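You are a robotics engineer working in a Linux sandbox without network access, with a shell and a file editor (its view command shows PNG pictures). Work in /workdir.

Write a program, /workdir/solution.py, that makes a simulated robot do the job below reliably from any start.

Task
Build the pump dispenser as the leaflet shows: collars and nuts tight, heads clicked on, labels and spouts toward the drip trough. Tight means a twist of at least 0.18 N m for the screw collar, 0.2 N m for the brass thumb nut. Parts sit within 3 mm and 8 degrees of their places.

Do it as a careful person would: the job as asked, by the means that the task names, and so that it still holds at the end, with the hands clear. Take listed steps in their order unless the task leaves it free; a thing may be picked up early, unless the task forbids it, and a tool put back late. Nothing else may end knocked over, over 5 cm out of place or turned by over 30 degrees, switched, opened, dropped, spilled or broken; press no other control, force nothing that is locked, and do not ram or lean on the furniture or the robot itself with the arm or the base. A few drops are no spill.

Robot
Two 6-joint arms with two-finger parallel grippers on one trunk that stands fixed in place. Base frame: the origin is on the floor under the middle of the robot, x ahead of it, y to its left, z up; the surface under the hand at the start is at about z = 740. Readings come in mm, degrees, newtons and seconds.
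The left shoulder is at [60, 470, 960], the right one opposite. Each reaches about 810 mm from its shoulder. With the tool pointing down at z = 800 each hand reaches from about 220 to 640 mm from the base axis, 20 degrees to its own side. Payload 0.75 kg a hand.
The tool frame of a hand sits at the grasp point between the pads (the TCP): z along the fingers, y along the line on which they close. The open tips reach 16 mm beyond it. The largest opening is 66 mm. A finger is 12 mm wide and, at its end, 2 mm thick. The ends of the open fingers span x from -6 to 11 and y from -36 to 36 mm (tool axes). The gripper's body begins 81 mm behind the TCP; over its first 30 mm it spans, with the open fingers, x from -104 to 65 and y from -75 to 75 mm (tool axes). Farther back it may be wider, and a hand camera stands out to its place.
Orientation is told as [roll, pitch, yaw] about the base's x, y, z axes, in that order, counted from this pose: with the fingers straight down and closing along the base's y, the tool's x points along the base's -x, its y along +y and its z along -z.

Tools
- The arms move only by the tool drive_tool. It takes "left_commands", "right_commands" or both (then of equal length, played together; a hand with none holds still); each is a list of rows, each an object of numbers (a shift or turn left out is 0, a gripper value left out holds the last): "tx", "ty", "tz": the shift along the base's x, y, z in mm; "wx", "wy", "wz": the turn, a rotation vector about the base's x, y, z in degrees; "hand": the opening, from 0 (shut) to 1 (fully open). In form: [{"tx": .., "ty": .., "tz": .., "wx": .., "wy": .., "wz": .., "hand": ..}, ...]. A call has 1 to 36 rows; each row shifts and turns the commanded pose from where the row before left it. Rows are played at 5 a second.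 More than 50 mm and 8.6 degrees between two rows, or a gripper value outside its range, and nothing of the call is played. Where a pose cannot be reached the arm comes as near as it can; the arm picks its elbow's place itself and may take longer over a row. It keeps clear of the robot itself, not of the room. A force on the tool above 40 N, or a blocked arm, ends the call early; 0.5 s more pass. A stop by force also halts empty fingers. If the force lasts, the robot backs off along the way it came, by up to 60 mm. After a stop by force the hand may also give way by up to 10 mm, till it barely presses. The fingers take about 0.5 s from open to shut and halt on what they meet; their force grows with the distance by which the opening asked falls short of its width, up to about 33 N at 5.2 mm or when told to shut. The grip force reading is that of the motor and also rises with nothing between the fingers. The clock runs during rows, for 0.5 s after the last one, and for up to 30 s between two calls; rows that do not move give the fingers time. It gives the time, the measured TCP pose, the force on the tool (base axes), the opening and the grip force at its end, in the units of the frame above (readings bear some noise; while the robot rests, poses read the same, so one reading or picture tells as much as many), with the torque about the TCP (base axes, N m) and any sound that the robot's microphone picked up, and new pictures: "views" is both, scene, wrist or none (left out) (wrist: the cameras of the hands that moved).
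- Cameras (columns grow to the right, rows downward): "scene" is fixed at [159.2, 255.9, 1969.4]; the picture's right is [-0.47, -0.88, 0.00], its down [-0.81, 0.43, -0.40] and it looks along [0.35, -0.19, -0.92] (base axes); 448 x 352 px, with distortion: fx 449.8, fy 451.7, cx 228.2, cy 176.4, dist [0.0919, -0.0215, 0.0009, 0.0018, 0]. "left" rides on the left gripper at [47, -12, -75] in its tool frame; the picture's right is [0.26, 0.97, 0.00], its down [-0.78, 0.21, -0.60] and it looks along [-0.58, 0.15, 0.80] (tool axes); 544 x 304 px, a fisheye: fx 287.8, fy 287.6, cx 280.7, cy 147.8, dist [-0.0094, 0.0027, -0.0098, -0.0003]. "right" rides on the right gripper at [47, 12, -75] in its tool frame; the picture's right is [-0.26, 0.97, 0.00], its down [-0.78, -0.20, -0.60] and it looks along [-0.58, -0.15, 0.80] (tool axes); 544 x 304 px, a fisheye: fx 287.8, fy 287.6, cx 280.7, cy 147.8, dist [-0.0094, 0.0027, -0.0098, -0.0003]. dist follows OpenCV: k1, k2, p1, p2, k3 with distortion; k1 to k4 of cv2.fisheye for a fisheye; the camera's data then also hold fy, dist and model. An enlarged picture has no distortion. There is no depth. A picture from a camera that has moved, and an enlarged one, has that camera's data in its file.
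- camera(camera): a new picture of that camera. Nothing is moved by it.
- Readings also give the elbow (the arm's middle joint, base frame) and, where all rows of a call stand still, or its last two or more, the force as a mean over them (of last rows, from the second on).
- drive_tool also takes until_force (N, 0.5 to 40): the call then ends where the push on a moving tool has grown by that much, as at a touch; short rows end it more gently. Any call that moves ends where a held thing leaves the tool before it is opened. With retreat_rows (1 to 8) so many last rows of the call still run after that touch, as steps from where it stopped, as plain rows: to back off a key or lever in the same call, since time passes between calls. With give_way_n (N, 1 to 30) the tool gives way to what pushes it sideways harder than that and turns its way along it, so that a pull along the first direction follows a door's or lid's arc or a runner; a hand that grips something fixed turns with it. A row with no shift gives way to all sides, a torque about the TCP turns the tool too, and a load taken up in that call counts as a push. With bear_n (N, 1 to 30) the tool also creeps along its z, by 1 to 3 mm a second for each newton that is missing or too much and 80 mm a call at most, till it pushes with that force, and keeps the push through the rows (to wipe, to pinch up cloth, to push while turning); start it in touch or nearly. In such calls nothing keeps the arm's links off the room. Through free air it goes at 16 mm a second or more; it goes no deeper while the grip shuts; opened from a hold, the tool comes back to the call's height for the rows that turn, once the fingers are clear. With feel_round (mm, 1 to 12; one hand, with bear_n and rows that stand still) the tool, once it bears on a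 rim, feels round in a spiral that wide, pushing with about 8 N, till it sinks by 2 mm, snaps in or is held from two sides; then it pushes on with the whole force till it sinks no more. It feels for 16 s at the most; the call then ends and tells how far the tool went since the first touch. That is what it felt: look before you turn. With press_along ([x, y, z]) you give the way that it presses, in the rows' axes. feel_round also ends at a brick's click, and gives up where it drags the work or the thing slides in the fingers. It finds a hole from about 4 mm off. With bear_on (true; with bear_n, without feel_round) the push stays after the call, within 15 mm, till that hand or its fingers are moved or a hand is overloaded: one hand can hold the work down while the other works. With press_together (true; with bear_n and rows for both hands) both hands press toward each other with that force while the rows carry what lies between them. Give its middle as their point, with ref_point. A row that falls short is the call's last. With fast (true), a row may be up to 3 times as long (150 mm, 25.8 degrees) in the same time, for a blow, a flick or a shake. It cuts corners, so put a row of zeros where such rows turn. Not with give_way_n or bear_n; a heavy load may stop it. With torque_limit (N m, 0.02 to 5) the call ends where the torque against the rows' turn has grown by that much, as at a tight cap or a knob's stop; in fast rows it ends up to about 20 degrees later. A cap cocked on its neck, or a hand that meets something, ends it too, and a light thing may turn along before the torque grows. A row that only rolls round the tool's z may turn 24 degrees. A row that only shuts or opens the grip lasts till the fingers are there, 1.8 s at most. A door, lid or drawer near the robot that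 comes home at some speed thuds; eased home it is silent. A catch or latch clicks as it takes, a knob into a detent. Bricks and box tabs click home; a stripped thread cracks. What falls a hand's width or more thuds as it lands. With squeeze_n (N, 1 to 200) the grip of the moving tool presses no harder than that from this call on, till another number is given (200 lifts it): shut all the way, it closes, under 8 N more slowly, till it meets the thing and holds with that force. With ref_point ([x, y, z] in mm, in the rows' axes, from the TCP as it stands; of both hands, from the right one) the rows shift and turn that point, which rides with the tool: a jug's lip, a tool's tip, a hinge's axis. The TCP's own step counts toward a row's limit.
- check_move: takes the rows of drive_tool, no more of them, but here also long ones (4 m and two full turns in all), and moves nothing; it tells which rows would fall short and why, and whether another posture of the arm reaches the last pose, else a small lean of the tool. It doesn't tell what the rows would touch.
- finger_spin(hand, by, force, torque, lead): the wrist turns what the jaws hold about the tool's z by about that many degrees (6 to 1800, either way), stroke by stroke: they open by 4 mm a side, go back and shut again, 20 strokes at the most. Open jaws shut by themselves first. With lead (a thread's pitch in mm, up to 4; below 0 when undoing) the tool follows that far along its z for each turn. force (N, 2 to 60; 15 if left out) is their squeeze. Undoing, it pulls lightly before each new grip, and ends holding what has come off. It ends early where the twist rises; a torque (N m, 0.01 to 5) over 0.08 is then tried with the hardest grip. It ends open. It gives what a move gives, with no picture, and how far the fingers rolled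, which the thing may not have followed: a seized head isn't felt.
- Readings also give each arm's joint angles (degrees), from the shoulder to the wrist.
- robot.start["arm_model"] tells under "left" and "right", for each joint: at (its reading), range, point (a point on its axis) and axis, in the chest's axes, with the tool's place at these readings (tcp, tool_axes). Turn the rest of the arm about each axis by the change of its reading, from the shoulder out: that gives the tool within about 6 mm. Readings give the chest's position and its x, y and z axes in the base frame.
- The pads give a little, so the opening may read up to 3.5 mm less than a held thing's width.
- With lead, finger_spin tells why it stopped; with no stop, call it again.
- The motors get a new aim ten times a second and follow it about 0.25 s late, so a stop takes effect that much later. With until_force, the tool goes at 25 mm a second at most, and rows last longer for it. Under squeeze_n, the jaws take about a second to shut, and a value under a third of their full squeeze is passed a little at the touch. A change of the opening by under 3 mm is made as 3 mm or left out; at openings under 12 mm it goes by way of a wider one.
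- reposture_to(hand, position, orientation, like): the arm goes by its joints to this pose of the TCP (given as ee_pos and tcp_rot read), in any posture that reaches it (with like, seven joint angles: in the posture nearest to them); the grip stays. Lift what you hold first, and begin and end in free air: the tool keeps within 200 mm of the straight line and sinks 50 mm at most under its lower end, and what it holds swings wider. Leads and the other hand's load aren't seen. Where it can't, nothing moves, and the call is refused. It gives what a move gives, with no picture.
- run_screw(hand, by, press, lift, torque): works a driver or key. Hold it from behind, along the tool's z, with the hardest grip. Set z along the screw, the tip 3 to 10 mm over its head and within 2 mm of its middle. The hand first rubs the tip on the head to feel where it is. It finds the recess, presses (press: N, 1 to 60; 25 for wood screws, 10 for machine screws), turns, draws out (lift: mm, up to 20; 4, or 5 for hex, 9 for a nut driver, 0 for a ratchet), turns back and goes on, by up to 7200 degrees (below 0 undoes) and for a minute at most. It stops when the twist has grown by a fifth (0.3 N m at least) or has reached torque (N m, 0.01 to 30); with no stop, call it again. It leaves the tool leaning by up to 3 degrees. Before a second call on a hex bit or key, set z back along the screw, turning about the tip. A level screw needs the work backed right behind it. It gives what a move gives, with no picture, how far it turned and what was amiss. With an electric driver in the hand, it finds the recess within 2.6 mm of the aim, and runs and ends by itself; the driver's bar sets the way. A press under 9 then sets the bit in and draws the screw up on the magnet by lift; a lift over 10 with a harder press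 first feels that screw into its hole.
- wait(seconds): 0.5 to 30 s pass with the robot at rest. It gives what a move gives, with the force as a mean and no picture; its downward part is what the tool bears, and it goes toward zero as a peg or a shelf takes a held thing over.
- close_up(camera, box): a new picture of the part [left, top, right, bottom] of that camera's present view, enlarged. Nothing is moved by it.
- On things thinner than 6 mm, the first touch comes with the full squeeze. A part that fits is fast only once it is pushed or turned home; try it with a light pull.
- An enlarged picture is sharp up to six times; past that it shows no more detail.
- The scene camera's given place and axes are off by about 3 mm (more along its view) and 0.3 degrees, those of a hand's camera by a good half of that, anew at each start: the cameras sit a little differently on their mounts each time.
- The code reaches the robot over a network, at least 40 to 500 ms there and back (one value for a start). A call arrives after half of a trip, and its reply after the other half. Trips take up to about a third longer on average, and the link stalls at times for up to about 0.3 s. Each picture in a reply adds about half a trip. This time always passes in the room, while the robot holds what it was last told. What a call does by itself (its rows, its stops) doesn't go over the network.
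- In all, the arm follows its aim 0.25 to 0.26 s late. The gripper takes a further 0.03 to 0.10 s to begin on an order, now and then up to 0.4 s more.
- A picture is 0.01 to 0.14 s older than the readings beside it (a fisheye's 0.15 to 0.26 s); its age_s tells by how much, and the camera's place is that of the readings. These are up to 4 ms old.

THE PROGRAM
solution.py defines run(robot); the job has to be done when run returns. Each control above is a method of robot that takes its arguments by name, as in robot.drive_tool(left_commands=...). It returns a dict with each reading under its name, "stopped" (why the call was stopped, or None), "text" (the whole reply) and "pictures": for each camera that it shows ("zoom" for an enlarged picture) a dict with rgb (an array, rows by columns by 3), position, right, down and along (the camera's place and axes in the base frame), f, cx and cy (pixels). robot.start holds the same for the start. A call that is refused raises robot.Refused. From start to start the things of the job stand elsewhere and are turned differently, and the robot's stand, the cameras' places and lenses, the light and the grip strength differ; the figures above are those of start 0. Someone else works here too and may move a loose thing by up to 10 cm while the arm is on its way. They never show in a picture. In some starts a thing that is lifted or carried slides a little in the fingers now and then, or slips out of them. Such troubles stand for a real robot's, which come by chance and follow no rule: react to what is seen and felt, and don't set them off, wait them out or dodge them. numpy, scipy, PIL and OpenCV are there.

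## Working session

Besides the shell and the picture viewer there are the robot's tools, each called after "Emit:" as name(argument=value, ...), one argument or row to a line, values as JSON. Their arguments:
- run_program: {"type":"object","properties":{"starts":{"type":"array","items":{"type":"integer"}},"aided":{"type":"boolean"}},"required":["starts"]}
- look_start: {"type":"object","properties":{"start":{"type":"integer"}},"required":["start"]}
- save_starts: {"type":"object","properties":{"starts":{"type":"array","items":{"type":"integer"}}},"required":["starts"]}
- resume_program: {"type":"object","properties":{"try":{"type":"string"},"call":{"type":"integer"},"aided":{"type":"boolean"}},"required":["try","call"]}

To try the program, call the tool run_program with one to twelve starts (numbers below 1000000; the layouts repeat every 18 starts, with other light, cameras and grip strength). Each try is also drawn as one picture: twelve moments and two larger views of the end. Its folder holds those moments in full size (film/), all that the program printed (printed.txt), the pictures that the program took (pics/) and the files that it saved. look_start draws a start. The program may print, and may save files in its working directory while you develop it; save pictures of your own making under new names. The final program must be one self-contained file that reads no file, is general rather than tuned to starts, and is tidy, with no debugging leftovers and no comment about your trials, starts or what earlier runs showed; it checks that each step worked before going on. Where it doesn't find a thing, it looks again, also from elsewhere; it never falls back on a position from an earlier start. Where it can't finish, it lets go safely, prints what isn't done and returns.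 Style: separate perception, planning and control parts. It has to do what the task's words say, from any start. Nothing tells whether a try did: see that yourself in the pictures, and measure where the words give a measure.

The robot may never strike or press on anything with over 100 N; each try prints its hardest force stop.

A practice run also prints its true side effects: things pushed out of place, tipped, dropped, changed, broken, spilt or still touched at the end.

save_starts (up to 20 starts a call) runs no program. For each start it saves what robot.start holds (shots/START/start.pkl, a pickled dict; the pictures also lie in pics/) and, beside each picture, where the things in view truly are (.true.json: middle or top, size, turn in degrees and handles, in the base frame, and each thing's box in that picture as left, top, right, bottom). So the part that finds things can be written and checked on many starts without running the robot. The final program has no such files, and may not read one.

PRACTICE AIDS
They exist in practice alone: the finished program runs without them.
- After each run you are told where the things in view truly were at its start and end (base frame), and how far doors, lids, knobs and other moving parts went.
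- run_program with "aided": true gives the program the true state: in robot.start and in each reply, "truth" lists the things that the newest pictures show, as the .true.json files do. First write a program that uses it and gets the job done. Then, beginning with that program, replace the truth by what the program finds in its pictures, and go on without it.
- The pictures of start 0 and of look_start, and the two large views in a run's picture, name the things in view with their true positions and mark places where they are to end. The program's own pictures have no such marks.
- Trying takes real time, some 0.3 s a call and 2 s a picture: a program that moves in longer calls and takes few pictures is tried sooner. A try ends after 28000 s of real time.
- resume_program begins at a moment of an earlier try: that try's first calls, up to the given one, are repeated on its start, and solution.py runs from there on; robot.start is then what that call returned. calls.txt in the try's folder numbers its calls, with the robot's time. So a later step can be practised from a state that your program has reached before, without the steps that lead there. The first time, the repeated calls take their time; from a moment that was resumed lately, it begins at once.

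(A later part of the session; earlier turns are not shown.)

```bash
cd /workdir && cat src/c_view* src/d_world*
```

```text
# ======================================================================================
# Perception: pictures and edge matching
# ======================================================================================

class View:
    """A picture with its lens. Points and rays are in the camera's own frame."""

    def __init__(self, picture):
        self.rgb = np.ascontiguousarray(picture["rgb"], np.uint8)
        axes = np.column_stack([picture[name] for name in ("right", "down", "along")])
        self.pose = pose_of(picture["position"], Rotation.from_matrix(axes).as_matrix())
        self.focal = np.array([picture["f"], picture.get("fy", picture["f"])])
        self.centre = np.array([picture["cx"], picture["cy"]])
        self.fisheye = picture.get("model") == "fisheye"
        self.distortion = np.array(picture.get("dist", np.zeros(5)), float)
        self.size = np.array(self.rgb.shape[1::-1])
        self.hidden = np.zeros(self.rgb.shape[:2], bool)
        lab = cv2.cvtColor(self.rgb.astype(np.float32) / 255, cv2.COLOR_RGB2Lab)
        self.lab = cv2.GaussianBlur(lab, (0, 0), 0.7)
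        self.maps = None

    def crop(self, pixels, border):
        """The part of the view around some pixels."""
        low = np.clip(pixels.min(0) - border, 0, self.size - 16).astype(int)
        high = np.clip(pixels.max(0) + border, low + 16, self.size).astype(int)
        part = copy.copy(self)
        part.rgb, part.lab, part.hidden = (np.ascontiguousarray(layer[low[1]:high[1], low[0]:high[0]])
                                           for layer in (self.rgb, self.lab, self.hidden))
        part.centre, part.size, part.maps = self.centre - low, high - low, None
        return part

    def cover(self, hulls):
        """A mask of the pixels that convex point sets cover."""
        mask = np.zeros(self.hidden.shape, np.uint8)
        for hull in hulls:
            points = ((hull[:, None] + hull[None]) / 2).reshape(-1, 3) if self.fisheye else hull
            points = points[points[:, 2] > (-20 if self.fisheye else 20)]
            if len(points):
                pixels = np.clip(np.round(self.project(points)), -9000, 9000).astype(np.int32)
                cv2.fillConvexPoly(mask, cv2.convexHull(pixels), 1)
        return mask

    def project(self, points):
        x, y, z = np.moveaxis(np.asarray(points, float), -1, 0)
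        k = self.distortion
        if self.fisheye:
            off_axis = np.hypot(x, y) + 1e-9
            angle = np.arctan2(off_axis, z)
            r2 = np.minimum(angle, 1.3) ** 2
            scale = angle * (1 + r2 * (k[0] + r2 * (k[1] + r2 * (k[2] + r2 * k[3])))) / off_axis
            u, v = x * scale, y * scale
        else:
            x, y = x / np.maximum(z, 1), y / np.maximum(z, 1)
            r2 = np.minimum(x * x + y * y, 1.5)
            scale = 1 + r2 * (k[0] + r2 * (k[1] + r2 * k[4]))
            u = x * scale + 2 * k[2] * x * y + k[3] * (r2 + 2 * x * x)
            v = y * scale + k[2] * (r2 + 2 * y * y) + 2 * k[3] * x * y
        return np.stack([u, v], axis=-1) * self.focal + self.centre

    def shows(self, pixels, border=4):
        """Which pixels lie in the picture and are not covered by the robot."""
        inside = np.all((pixels >= border) & (pixels < self.size - 1 - border), axis=-1)
        return inside & ~self.pick(self.hidden, pixels)

    def pick(self, layer, pixels):
        whole = np.clip(np.round(pixels), 0, self.size - 1).astype(int)
        return layer[whole[..., 1], whole[..., 0]]

    def sample(self, pixels):
        """Lab colours at a two-dimensional array of pixels."""
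        return cv2.remap(self.lab, pixels.astype(np.float32), None, cv2.INTER_LINEAR,
                         borderMode=cv2.BORDER_REPLICATE)


@dataclass
class Outline:
    """The edge points of some bodies that a view shows."""
    points: np.ndarray      # in the bodies' common frame
    pixels: np.ndarray
    normals: np.ndarray     # across the edge, in the picture
    polarity: np.ndarray    # +1 or -1 where it gets brighter or darker along the normal, else 0
    owner: np.ndarray       # which body
    index: np.ndarray       # which of that body's points

    def __len__(self):
        return len(self.points)

    @property
    def breadth(self):
        """How far the pixels spread in their narrowest direction."""
        return np.linalg.svd(self.pixels - self.pixels.mean(0), compute_uv=False)[1] / np.sqrt(len(self))

    def only(self, chosen):
        return Outline(*(values[chosen] for values in vars(self).values()))


def in_sight(eye, points, screens):
    """Which points none of the (shape, pose) screens hides from the eye."""
    distance = np.linalg.norm(points - eye, axis=1)
    rays, free = unit(points - eye), np.ones(len(points), bool)
    for shape, pose in screens:
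        middle = apply(pose, shape.middle) - eye
        near = free & (middle @ middle - (rays @ middle) ** 2 < shape.radius ** 2)
        if near.any():
            depth = shape.depth(apply(inverse(pose), eye), rays[near] @ pose[:3, :3])
            free[near] = depth > distance[near] - 0.3
    return free


def outline(view, camera, bodies, screens=()):
    """Projects the edges of (shape, pose) bodies, leaving out what bodies or screens cover."""
    eye, to_camera, columns = camera[:3, 3], inverse(camera), []
    for number, (shape, pose) in enumerate(bodies):
        local_eye = apply(inverse(pose), eye)
        points, across = shape.edges(local_eye)
        polarity = np.zeros(len(points))
        if shape.dark:
            for side in (-1, 1):
                rays = unit(points + side * 0.8 * across - local_eye)
                polarity -= side * np.isfinite(shape.depth(local_eye, rays))
        pixels, ahead, beside = (view.project(apply(to_camera @ pose, points + step))
                                 for step in (0, 0.3 * shape.tangents, 0.3 * across))
        normals = unit((ahead - pixels)[:, ::-1] * (1, -1))
        normals *= np.sign(np.sum(normals * (beside - pixels), axis=1, keepdims=True))
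        index = np.flatnonzero(view.shows(pixels) & ((polarity != 0) | (not shape.dark)))
        columns.append((apply(pose, points[index]), pixels[index], normals[index], polarity[index],
                        np.full(len(index), number), index))
    seen = Outline(*(np.concatenate(column) for column in zip(*columns)))
    return seen.only(in_sight(eye, seen.points, [*bodies, *screens]))


def find_edges(view, seen, reach):
    """For each outline point: the offset to the best edge along its normal, and its clarity."""
    steps = np.arange(-np.ceil(reach) - 2, np.ceil(reach) + 3)
    line = seen.pixels[:, None] + steps[None, :, None] * seen.normals[:, None]
    along = seen.normals[:, None, ::-1] * (1, -1)
    profile = sum(view.sample(line + side * along) for side in (-1.5, 0, 1.5)) / 3
    slope = (profile[:, 2:] - profile[:, :-2]) / 2
    polarity = seen.polarity[:, None]
    strength = np.where(polarity == 0, np.linalg.norm(slope, axis=2), polarity * slope[..., 0] / 1.5)
    before, peak, after = strength[:, :-2], strength[:, 1:-1], strength[:, 2:]
    offsets = steps[2:-2] + 0.5 * (before - after) / np.minimum(before - 2 * peak + after, -1e-6)
    clarity = np.where((peak >= before) & (peak > after), np.clip((peak - 0.5) / (np.abs(peak) + 0.7), 0, 1), 0)
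    best = np.argmax(clarity * np.exp(-(steps[2:-2] / reach) ** 2), axis=1)
    rows = np.arange(len(seen))
    return np.clip(offsets[rows, best], -reach - 1, reach + 1), clarity[rows, best]


@dataclass
class Match:
    """How bodies have to move to lie on a picture's edges."""
    motion: np.ndarray
    pivot: np.ndarray
    information: np.ndarray     # inverse covariance of the twist about the pivot
    pull: np.ndarray            # information times the twist that the edges alone ask for
    seen: Outline
    agreement: np.ndarray       # 0 to 1 for each point

    @property
    def quality(self):
        return self.agreement.sum() / (len(self.seen) + 3)


def edge_slopes(view, camera, seen, pivot):
    """By how many pixels each edge point moves along its normal for each unit of twist."""
    to_camera = inverse(camera)
    slopes = np.column_stack([
        np.sum((view.project(apply(to_camera, seen.points + 0.1 * axis)) - seen.pixels) * seen.normals, 1) * 10
        for axis in np.eye(3)])
    return np.c_[slopes, np.radians(np.cross(seen.points - pivot, slopes))]


def refine(view, camera, bodies, pivot, covariance, screens=(), twist=None, reaches=(6, 4, 3, 2, 2)):
    """Moves the bodies onto the nearest edges; the covariance tells how far they may be off."""
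    prior = np.linalg.inv(covariance)
    twist = np.zeros(6) if twist is None else np.array(twist, float)
    for reach in reaches:
        motion = twist_about(pivot, twist)
        seen = outline(view, camera, [(shape, motion @ pose) for shape, pose in bodies], screens)
        if len(seen) < 6:
            return Match(motion, pivot, np.zeros((6, 6)), np.zeros(6), seen, np.zeros(len(seen)))
        offsets, clarity = find_edges(view, seen, reach)
        slopes = edge_slopes(view, camera, seen, pivot + twist[:3])
        step = np.zeros(6)
        for scale in (0.8, 0.5, 0.35):
            weights = clarity / (1 + ((offsets - slopes @ step) / (scale * reach)) ** 2) ** 2
            information = slopes.T @ (weights[:, None] * slopes)
            step = np.linalg.solve(information + prior, slopes.T @ (weights * offsets) - prior @ twist)
        twist += step
    agreement = np.minimum(2 * clarity, 1) * np.exp(-((offsets - slopes @ step) / 1.2) ** 2)
    return Match(twist_about(pivot, twist), pivot, information, (information + prior) @ twist, seen, agreement)


DIRECTIONS = 12


def edge_maps(view):
    """How clearly each pixel lies near an edge of each direction: any edge, then dark to bright."""
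    if view.maps is None:
        du, dv = (cv2.Sobel(view.lab, cv2.CV_32F, *order, scale=1 / 8) for order in ((1, 0), (0, 1)))
        uu, vv, uv = (du * du).sum(2), (dv * dv).sum(2), (du * dv).sum(2)
        strength = np.sqrt(np.hypot(uu - vv, 2 * uv))
        crest = strength / (cv2.dilate(strength, np.ones((5, 5))) + 1e-3)
        clarity = np.clip((strength - 0.5) / (strength + 0.7), 0, 1) * crest
        angle, light_angle = 0.5 * np.arctan2(2 * uv, uu - vv), np.arctan2(dv[..., 0], du[..., 0])
        light = np.hypot(du[..., 0], dv[..., 0])
        light = light / (light + 3) * crest
        steps = (np.arange(2 * DIRECTIONS) * np.pi / DIRECTIONS).astype(np.float32)
        layers = [clarity * np.square(np.square(np.square(np.cos(angle - a)))) for a in steps[:DIRECTIONS]]
        layers += [light * np.square(np.square(np.maximum(np.cos(light_angle - a), 0))) for a in steps]
        view.maps = np.stack([np.pad(np.where(view.hidden, np.float32(0.1),
                                              cv2.blur(cv2.dilate(layer, np.ones((3, 3))), (3, 3))),
                                     1, constant_values=0.1) for layer in layers])
    return view.maps


def search(view, camera, bodies, pivot, spans, variants=(np.zeros(6),), screens=(), keep=3):
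    """Tries each variant twist with all shares (-1 to 1) of the two span twists; gives the best."""
    maps, to_camera, found = edge_maps(view), inverse(camera), []
    for variant in variants:
        motion = twist_about(pivot, variant)
        seen = outline(view, camera, [(shape, motion @ pose) for shape, pose in bodies], screens)
        if len(seen) < 8:
            continue
        seen = seen.only(np.unique(np.linspace(0, len(seen) - 1, 350).astype(int)))
        flows = [10 * (view.project(apply(to_camera @ twist_about(pivot, span / 10), seen.points)) - seen.pixels)
                 for span in spans]
        counts = [int(np.clip(np.median(np.linalg.norm(flow, axis=1)) / 2, 1, 35)) for flow in flows]
        a, b = np.meshgrid(*(np.linspace(-1, 1, 2 * count + 1, dtype=np.float32) for count in counts))
        u, v = (np.clip(seen.pixels[:, i] + 1.5 + a[..., None] * flows[0][:, i] + b[..., None] * flows[1][:, i],
                        0, view.size[i] + 1).astype(int) for i in (0, 1))
        facing = seen.normals * np.where(seen.polarity < 0, -1, 1)[:, None]
        layer = np.round(np.arctan2(facing[:, 1], facing[:, 0]) * DIRECTIONS / np.pi).astype(int)
        layer = np.where(seen.polarity == 0, layer % DIRECTIONS, DIRECTIONS + layer % (2 * DIRECTIONS))
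        score = maps[layer, v, u].sum(2) / np.float32(len(seen) + 5)
        for i, j in np.argwhere((score >= cv2.dilate(score, np.ones((5, 5)))) & (score > 0.8 * score.max())):
            found.append((score[i, j], variant + a[i, j] * spans[0] + b[i, j] * spans[1]))
    return [twist for _, twist in sorted(found, key=lambda item: -item[0])[:keep]]


def match(view, camera, bodies, pivot, covariance, spans, variants=(np.zeros(6),), screens=(), keep=3):
    """A wide search, then the best of the refined candidates."""
    twists = search(view, camera, bodies, pivot, np.array(spans, float), variants, screens, keep)
    return max((refine(view, camera, bodies, pivot, covariance, screens, twist) for twist in twists or [None]),
               key=lambda result: result.quality)


def fit(view, camera, bodies, screens, seen, pivot, covariance):
    """Matches bodies, searching as widely as the covariance of their twist calls for."""
    root = np.linalg.cholesky(covariance)
    _, spread, directions = np.linalg.svd(edge_slopes(view, camera, seen, pivot) @ root, full_matrices=False)
    spread, directions = spread / np.sqrt(len(seen)), directions @ root.T
    if spread[0] < 1.2:
        return refine(view, camera, bodies, pivot, covariance, screens, reaches=(4, 3, 2))
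    counts = np.minimum(np.round(spread[2:4] * 0.8), (4, 2)).astype(int)
    shares = itertools.product(*(2.5 * np.arange(-count, count + 1) / (count + 0.5) for count in counts))
    variants = [np.array(share) @ directions[2:4] for share in shares]
    part = view.crop(seen.pixels, 6 * spread[0] + 12)
    return match(part, camera, bodies, pivot, covariance, 3 * directions[:2], variants, screens, 2 + counts[1])


# ======================================================================================
# Perception: where everything is, and how well that is known
# ======================================================================================

CREEP = (0.05, 0.05, 0.02, 0.02, 0.02, 0.04)      # how far a thing may move unnoticed during a call


class Frame:
    """A pose on a parent. Its error is a twist in its own axes, one block of the world's filter."""

    def __init__(self, world, parent, local, errors):
        self.parent, self.local, self.block = parent, local, world.allocate(errors)
        world.frames.append(self)

    @property
    def pose(self):
        return self.parent.pose @ self.local if self.parent else self.local

    @property
    def position(self):
        return self.pose[:3, 3]

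    @property
    def root(self):
        return self.parent.root if self.parent else self

    def add_slopes(self, slopes, pivot, sign):
        slopes[:, self.block] += sign * lever(self.pose, pivot)
        if self.parent:
            self.parent.add_slopes(slopes, pivot, sign)

    def correct(self, change):
        self.local = self.local @ twist_about(np.zeros(3), change[self.block])


class Thing(Frame):
    def __init__(self, world, kind):
        super().__init__(world, None, np.eye(4), np.ones(6))
        self.kind, self.lost, self.fitted = kind, True, False
        self.handle = kind.handles[0] if kind.handles else None
        self.haunts = []        # (parent, local pose) pairs that it may have dropped into
        world.things.append(self)

    @property
    def known(self):
        return not self.lost and (not isinstance(self.parent, Thing) or self.parent.known)

    @property
    def loose(self):
        return self.handle is not None and self.parent is None

    @property
    def body(self):
        return self.kind.shape, self.pose

    @property
    def skin(self):
        return apply(self.pose, self.kind.shape.skin)

    @property
    def grip_point(self):
        return apply(self.pose, self.handle.point)


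class Hand(Frame):
    """The true tool pose: the joint readings, plus offsets and flex, plus passing slack in the base's axes."""

    OFFSETS = (1.2, 0.7, 0.9, 3.0, 2.5, 2.5)
    FLEX = (0.01, 1.5, 1.5, 6.0, 6.0, 0.01)
    SLACK = np.array([1.5, 1.5, 1.5, 0.5, 0.5, 0.5])

    def __init__(self, world, side, start):
        super().__init__(world, None, np.eye(4), self.SLACK)
        self.side, self.held = side, None
        self.failures = []      # postures in which a move or a grasp went wrong
        self.calibration, self.joint_block = np.zeros(12), world.allocate(self.OFFSETS + self.FLEX)
        self.read(start)
        mount = inverse(self.reading) @ View(start["pictures"][side]).pose
        self.camera = Frame(world, self, mount, (1.3, 1.3, 1.3, 0.15, 0.15, 0.15))

    def read(self, reply):
        rotation = Rotation.from_euler("xyz", reply[self.side + "_tcp_rot"], degrees=True).as_matrix()
        self.reading = pose_of(reply[self.side + "_ee_pos"], rotation @ TOOL_DOWN)
        self.opening = reply[self.side + "_width"]
        self.push = reply[self.side + "_ft_force"][2]
        self.twist = -self.reading[:3, 2] @ reply[self.side + "_torque"]
        rounded = np.delete(reply[self.side + "_joint angles"], 2).astype(float)
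        slopes = jacobian(self.side, rounded)
        miss = twist_between(tool_pose(self.side, rounded), self.reading)
        self.joints = rounded + np.linalg.solve(slopes.T @ slopes + np.eye(6), slopes.T @ miss)
        self.load = gravity_load(self.side, self.joints)
        self.locate()

    def locate(self):
        self.true_joints = self.joints + self.calibration[:6] + self.calibration[6:] * self.load
        self.flange = tool_pose(self.side, self.true_joints)

    @property
    def pose(self):
        return pose_of(self.flange[:3, 3] + self.local[:3, 3], self.local[:3, :3] @ self.flange[:3, :3])

    def readings_for(self, pose):
        """The joint readings at which the tool truly has that pose."""
        flange = pose_of(pose[:3, 3] - self.local[:3, 3], self.local[:3, :3].T @ pose[:3, :3])
        joints = joints_for(self.side, flange) - self.calibration[:6]
        return joints - self.calibration[6:] * gravity_load(self.side, joints)

    def add_slopes(self, slopes, pivot, sign):
        slopes[:, self.block] += sign * lever(pose_of(self.position), pivot)
        columns = jacobian(self.side, self.true_joints, pivot)
        slopes[:, self.joint_block] += sign * np.c_[columns, columns * self.load]

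    def correct(self, change):
        super().correct(change)
        self.calibration += change[self.joint_block]
        self.locate()


class World:
    """A Kalman filter over the things, the hands and the cameras."""

    def __init__(self, start):
        self.covariance, self.frames, self.things = np.zeros((0, 0)), [], []
        self.hands = {side: Hand(self, side, start) for side in SIDES}
        self.overview = View(start["pictures"]["scene"])
        self.scene = Frame(self, None, self.overview.pose, (3, 3, 6, 0.3, 0.3, 0.3))

    def allocate(self, errors):
        size = len(self.covariance)
        self.covariance = np.pad(self.covariance, (0, len(errors)))
        self.covariance[size:, size:] = np.diag(np.square(errors))
        return slice(size, size + len(errors))

    def all(self, *kinds):
        return [thing for thing in self.things if thing.known and (thing.kind in kinds or not kinds)]

    def on_floor(self, spots, thing):
        """Spots on the table, raised onto the stand's plate or the rack's where a part would lie on these."""
        spots = spots.copy()
        for holder in self.all(STAND, RACK) if thing.handle else ():
            low, high = holder.kind.shape.boxes[0]
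            local = apply(inverse(holder.pose), spots)[:, :2]
            spots[np.all((local > low[:2]) & (local < high[:2]), axis=1), 2] += high[2]
        return spots

    def read(self, reply):
        """Takes new joint readings. Things creep, and the farther an arm went, the less of its slack is left."""
        for thing in self.things:
            self.covariance[thing.block, thing.block] += np.diag(np.square(CREEP))
        for hand in self.hands.values():
            before = hand.joints
            hand.read(reply)
            travel = np.linalg.norm((hand.joints - before) * (1, 1, 1, 1, 1, 0.1))
            kept = np.exp(-travel / 60 - min(travel, 1) / 50)
            hand.local = blend(np.eye(4), hand.local, kept)
            self.covariance[hand.block] *= kept
            self.covariance[:, hand.block] *= kept
            self.covariance[hand.block, hand.block] += np.diag((1 - kept ** 2) * hand.SLACK ** 2)

    def slopes(self, frame, reference, pivot):
        """How the twist of a frame against a reference depends on the filter's errors."""
        slopes = np.zeros((6, len(self.covariance)))
        for member, sign in ((frame, 1), (reference, -1)):
            if member:
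                member.add_slopes(slopes, pivot, sign)
        return slopes

    def doubt(self, frame, reference, pivot):
        slopes = self.slopes(frame, reference, pivot)
        return slopes @ self.covariance @ slopes.T

    def measure(self, frame, reference, pivot, information, pull):
        """Takes in a twist of a frame against a reference; pull is information times twist."""
        slopes = self.slopes(frame, reference, pivot)
        shared = self.covariance @ slopes.T
        gain = shared @ np.linalg.inv(np.eye(6) + information @ slopes @ shared)
        covariance = self.covariance - gain @ information @ shared.T
        self.covariance = (covariance + covariance.T) / 2
        change = gain @ pull
        for member in self.frames:
            member.correct(change)

    def loosen(self, thing, errors, about=None):
        """Allows for a thing having moved, by errors along and about the base's axes or a pose's."""
        about = pose_of(thing.position) if about is None else about
        spread = lever(inverse(thing.pose) @ about, np.zeros(3)) * errors
        self.covariance[thing.block, thing.block] += spread @ spread.T

    def put(self, thing, parent, local, errors):
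        """Forgets what was known of a thing's pose and sets it anew."""
        thing.parent, thing.local, thing.lost = parent, local, False
        self.covariance[thing.block] = self.covariance[:, thing.block] = 0
        self.loosen(thing, errors)

    def hand_over(self, thing, parent, spin=0.0):
        """Lets a thing ride on a new parent from where it is now, with its model spun about its axis."""
        pose, carry = spun(thing.pose, spin), np.eye(len(self.covariance))
        carry[thing.block] = lever(pose, thing.position).T @ self.slopes(thing, parent, thing.position)
        self.covariance = carry @ self.covariance @ carry.T
        thing.parent, thing.local = parent, inverse(parent.pose) @ pose if parent else pose

    def constrain(self, thing, reference, pose, errors):
        """Takes in that a thing has a pose, within errors along and about the base's axes."""
        information = np.diag(1 / np.square(errors))
        self.measure(thing, reference, thing.position, information, information @ twist_between(thing.pose, pose))
```

```bash
cd /workdir && cat src/e_eyes*
```

```text
# ======================================================================================
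# Perception: tracking known things and finding new ones
# ======================================================================================

ON_TABLE = np.array([1.0, 1.0, 0.0, 0.0, 0.0, 1.0])      # the ways in which a standing thing can move
GOOD_MATCH = 0.5


class Sight:
    """One view of the world."""

    def __init__(self, world, view, camera):
        self.world, self.view, self.camera = world, view, camera
        self.quality, self.in_plain_view = {}, []
        hulls = []
        for hand in world.hands.values():
            if hand is camera.parent:
                hulls += [apply(hand.pose, hull) for hull in finger_hulls(hand.opening)]
            else:
                hulls += arm_hulls(hand.side, hand.true_joints, hand.opening)
        blank = view.rgb.max(axis=2) == 0 if camera is world.scene else False
        view.hidden = cv2.dilate(self.cover(hulls) | blank, np.ones((9, 9))) > 0

    def project(self, points):
        return self.view.project(apply(inverse(self.camera.pose), points))

    def cover(self, hulls):
        return self.view.cover([apply(inverse(self.camera.pose), hull) for hull in hulls])

    def screens(self, *but):
        return [thing.body for thing in self.world.all() if thing not in but]

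    def rating(self, thing):
        """How well a thing, with all that it bears, has matched."""
        return np.median([quality for other, quality in self.quality.items() if thing in (other, other.root)] or 0)

    def confirms(self, thing):
        return self.rating(thing) > GOOD_MATCH

    def fit(self, things, slack=np.zeros(6)):
        """Matches things as one rigid group; None if too little of them is in view."""
        bodies, screens = [thing.body for thing in things], self.screens(*things)
        seen = outline(self.view, self.camera.pose, bodies, screens)
        if len(seen) < max(10, len(bodies[0][0].points) / 16 - 12) or seen.breadth < 2:
            return None
        pivot = seen.points.mean(0)
        covariance = self.world.doubt(things[0], self.camera, pivot) + np.diag(np.square(slack) + 0.05)
        return fit(self.view, self.camera.pose, bodies, screens, seen, pivot, covariance)

    def believe(self, frame, found, roughness=1.0):
        """Feeds a match to the filter, allowing for small errors of the models."""
        ray = found.pivot - self.camera.position
        error = roughness * max(0.2, 0.4 * np.linalg.norm(ray) / self.view.focal[0])
        share = error / (np.linalg.norm(found.seen.points.std(0)) + 1)
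        noise = np.diag([error ** 2] * 3 + [np.degrees(share) ** 2] * 3)
        noise[:3, :3] += np.outer(ray, ray) * share ** 2
        damping = np.linalg.inv(np.eye(6) + found.information @ noise)
        self.world.measure(frame, self.camera, found.pivot, damping @ found.information, damping @ found.pull)

    def track(self, *wanted):
        """Finds the camera's pose from all that stands in view, then the pose of each thing."""
        standing = [thing for thing in self.world.all() if not isinstance(thing.root, Hand)]
        standing.sort(key=lambda thing: np.linalg.norm(thing.position - self.camera.position))
        steady = [thing for thing in standing if self.steady(thing)]
        if steady and np.trace(self.world.doubt(steady[0], self.camera, steady[0].position)) > 6:
            found = self.fit(steady)
            if found and found.quality > 0.4 and len(found.seen) > 100:
                self.believe(steady[np.bincount(found.seen.owner).argmax()], found, roughness=4)
        for thing in sorted(self.world.all(), key=lambda thing: -len(thing.kind.shape.points)):
            if thing in wanted or (thing in steady and self.is_landmark(thing)):
                self.follow(thing, thing in wanted)
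        if any(map(self.confirms, self.quality)):
            for thing in self.in_plain_view:
                thing.lost = self.rating(thing) < (0.42 if thing.kind is STAND else 0.25)
        return self

    def calibrate(self):
        """Finds how a hand camera sits on its mount from its own fingers."""
        hand = self.camera.parent
        bare = copy.copy(self.view)
        bare.hidden = np.zeros_like(bare.hidden)
        found = refine(bare, self.camera.pose, [(finger_shape(hand.opening), hand.pose)], hand.position,
                       self.world.doubt(hand, self.camera, hand.position), reaches=(10, 6, 4, 3, 2))
        if found.quality > GOOD_MATCH:
            self.believe(hand, found)

    def steady(self, thing):
        return np.trace(self.world.doubt(thing, self.world.scene, thing.position)[:2, :2]) < 40

    def pixel_size(self, kind, position):
        return kind.shape.radius * self.view.focal[0] / np.linalg.norm(position - self.camera.position)

    def is_landmark(self, thing):
        return self.pixel_size(thing.kind, thing.position) > 14 and thing.kind is not CRADLE

    def follow(self, thing, insist):
        found = self.fit([thing])
        if not found:
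            return
        if found.quality < (0.55 if thing.kind is STAND else 0.65 * insist) and not thing.fitted:
            slack = 5 * ON_TABLE if thing.parent is None else np.array([2, 2, 2, 4, 4, 4])
            wider = self.fit([thing], slack)
            if wider.quality > max(GOOD_MATCH, found.quality + 0.12):
                self.world.loosen(thing, slack, pose_of(wider.pivot))
                found = wider
        self.quality[thing] = found.quality
        if found.quality > GOOD_MATCH:
            self.believe(thing, found, roughness=4 if thing.kind is LEAFLET else 1)
        if thing.parent is None and len(found.seen) > 50:
            self.in_plain_view.append(thing)

    def printed(self, flask, face):
        """Whether there is print on the face that lies so many degrees round a flask; None if it isn't seen."""
        pose, eye = spun(flask.pose, face), self.camera.position
        y, z = np.meshgrid(np.arange(-14, 15), np.arange(-12, 13))
        points = apply(pose, np.dstack([0 * y, y, z]) + LABEL)
        pixels, brush = self.project(points), np.ones((7, 7))
        seen = self.view.shows(pixels) & in_sight(eye, points.reshape(-1, 3), self.screens(flask)).reshape(y.shape)
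        seen = cv2.erode(seen.astype(np.uint8), brush) > 0
        if seen.mean() < 0.6 or unit(apply(pose, LABEL) - eye) @ pose[:3, 0] < 0.3:
            return None
        ink = cv2.morphologyEx(self.view.sample(pixels)[..., 0], cv2.MORPH_BLACKHAT, brush)
        return bool(np.percentile(ink[seen], 90) > 2.5)

    def colours(self):
        """Each pixel's colour against the table's, as the kinds' colour bounds take it."""
        pixels = self.project(table_grid(15))
        smooth = np.log(cv2.blur(self.view.rgb, (3, 3)).astype(np.float32) + 10)
        table = self.view.pick(smooth, pixels[self.view.shows(pixels)])
        red, green, blue = np.moveaxis(smooth - (np.median(table, axis=0) if len(table) else 0), 2, 0)
        return np.dstack([green, red - green, blue - green])

    def unexplained(self, kind, near):
        """The patches of a kind's colour that belong to no known thing and are not far too large."""
        known = self.cover([apply(thing.pose, hull) for thing in self.world.all() for hull in thing.kind.shape.hulls])
        mask = cv2.inRange(self.colours, *kind.colour)
        mask[self.view.hidden | (cv2.dilate(known, np.ones((7, 7))) > 0)] = 0
        radius = self.pixel_size(kind, near)
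        _, patches, sizes, _ = cv2.connectedComponentsWithStats(mask)
        mask[sizes[patches, cv2.CC_STAT_AREA] > 12 * radius ** 2] = 0
        mask = cv2.morphologyEx(mask, cv2.MORPH_CLOSE, np.ones((1 + 2 * int(radius / 10),) * 2))
        return np.pad(mask[1:-1, 1:-1], 1) > 0

    def right_way_up(self, kind, pose):
        """Whether the shading on top of a collar or nut bears out the end on which a pose has it."""
        if not kind.flat or abs(pose[2, 2]) < 0.7:
            return True
        top = pose_of((*pose[:2, 3], apply(pose, kind.shape.skin)[:, 2].max()))
        rings = [hoops(0 * UP, UP, radius, 1)[0] @ turn(9 * radius * UP) for radius in np.linspace(*kind.flat, 12)]
        dim, bright = np.percentile(self.view.sample(self.project(apply(top, rings)))[..., 0], (15, 85))
        return (bright - dim < 0.16 * (bright + 5)) == (pose[2, 2] > 0)

    def detect(self, thing, rest, area):
        """The best (score, pose, match) of a thing that rests in the given way in an area."""
        kind, shape = thing.kind, thing.kind.shape
        load = [other for other in self.world.things if other is thing or (other.root is thing and not other.lost)]
        mask = np.any([self.unexplained(part, (*np.mean(area, 0), TABLE_Z)) for part in {one.kind for one in load}], 0)
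        core = apply(rest, shape.core)
        rest, core = shifted(rest, core.mean(0) * (-1, -1, 0)), core - core.mean(0) * (1, 1, 0)
        spots = self.world.on_floor(table_grid(8 if shape.radius > 70 else 4, area), thing)
        blurred = cv2.blur(mask.astype(np.float32), (15, 15))
        pixels = self.project(spots + core.mean(0))
        spots = spots[self.view.shows(pixels) & (self.view.pick(blurred, pixels) > 0.1)]
        period = kind.span if tilt_of(rest) < 45 or (tilt_of(rest) > 135 and not kind.span) else 360
        yaws = np.arange(-period / 2, period / 2 + 0.1, 6 if shape.radius > 70 else 10) + yaw_of(thing.pose)
        filled = np.array([self.view.pick(mask, self.project(spots[:, None] + core @ turn(yaw * UP).T)).mean(1)
                           for yaw in yaws])
        best = 0, None, None
        for attempt in range(8):
            if not filled.size or filled.max() < 0.2 or best[0] > (0.85 if attempt < 2 else kind.score):
                break
            spot = spots[filled.max(0).argmax()]
            near = np.linalg.norm(spots - spot, axis=1) < 30
            variants = [np.r_[spots[near][row.argmax()] - spot, yaw * UP]
                        for yaw, row in zip(wrap(yaws), filled[:, near]) if row.max() > 0.85 * filled.max()]
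            pose = shifted(rest, spot)
            corners = spot + core.mean(0) + corners_of([-np.ones(3), np.ones(3)]) * (shape.radius + 15)
            found = match(self.view.crop(self.project(corners), 10), self.camera.pose,
                          [(part.kind.shape, pose @ inverse(thing.pose) @ part.pose) for part in load], spot,
                          np.diag([400, 400, 0.01, 0.01, 0.01, 1e6]), max(10, shape.radius / 8) * np.eye(6)[:2],
                          variants, self.screens())
            pose = found.motion @ pose
            pixels = self.project(apply(pose, shape.core))
            score = found.quality * min(1, 5 * self.view.pick(mask, pixels).mean(), 1.5 * self.view.shows(pixels).mean())
            best = max(best, (score, pose, found), key=lambda item: item[0])
            filled[:, near] = 0
        return best

    def find(self, thing, area=TABLE_AREA, tumbled=False):
        """Looks for a lost thing as it is laid out, or in any way that it may lie, and puts it back in the world."""
        kind = thing.kind
        finds = [self.detect(thing, rest, area) for rest in (kind.rests if tumbled else kind.rests[:1])]
        finds = [(score - tilt_of(pose) / 3000, pose, found) for score, pose, found in finds
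                 if score > kind.score and (not tumbled or self.right_way_up(kind, pose))]
        if finds:
            self.quality[thing], pose, found = max(finds, key=lambda item: item[0])
            self.world.put(thing, None, pose, 30 * ON_TABLE + rocking(pose))
            found.pivot, found.pull = apply(found.motion, found.pivot), np.zeros(6)
            self.believe(thing, found)
            thing.fitted, thing.haunts = False, []
        return bool(finds)

    def recall(self, thing):
        """Looks for a lost thing where it has sat, or may have dropped in."""
        last = thing.parent, thing.local
        for parent, local in [last] + thing.haunts:
            if isinstance(parent, Thing) and parent.known:
                self.world.put(thing, parent, local, (1, 1, 2, 1.5, 1.5, 15 if thing.kind is HEAD else 2))
                self.follow(thing, False)
                if self.quality.get(thing, 0) > GOOD_MATCH:
                    return True
        (thing.parent, thing.local), thing.lost = last, True
        return False


def rocking(pose):
    """The errors of a thing's height and tilt as it rests on the table."""
    return np.full(6, 0.15) if tilt_of(pose) < 45 else np.array([1, 1, 1, 3, 3, 3])


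def stitched(views):
    """Joins enlarged pictures from one camera into a single view."""
    focal = np.median([view.focal[0] for view in views])
    low = np.min([-view.centre / view.focal for view in views], axis=0) * focal
    high = np.max([(view.size - view.centre) / view.focal for view in views], axis=0) * focal
    width, height = (high - low).astype(int)
    rgb = np.zeros((height, width, 3), np.uint8)
    for view in views:
        scale = focal / view.focal
        cv2.warpAffine(view.rgb, np.c_[np.diag(scale), -low - scale * view.centre], (width, height), rgb,
                       cv2.INTER_LINEAR, cv2.BORDER_TRANSPARENT)
    right, down, along, position = views[0].pose[:3].T
    return View(dict(rgb=rgb, right=right, down=down, along=along, position=position, f=focal, cx=-low[0], cy=-low[1]))
```

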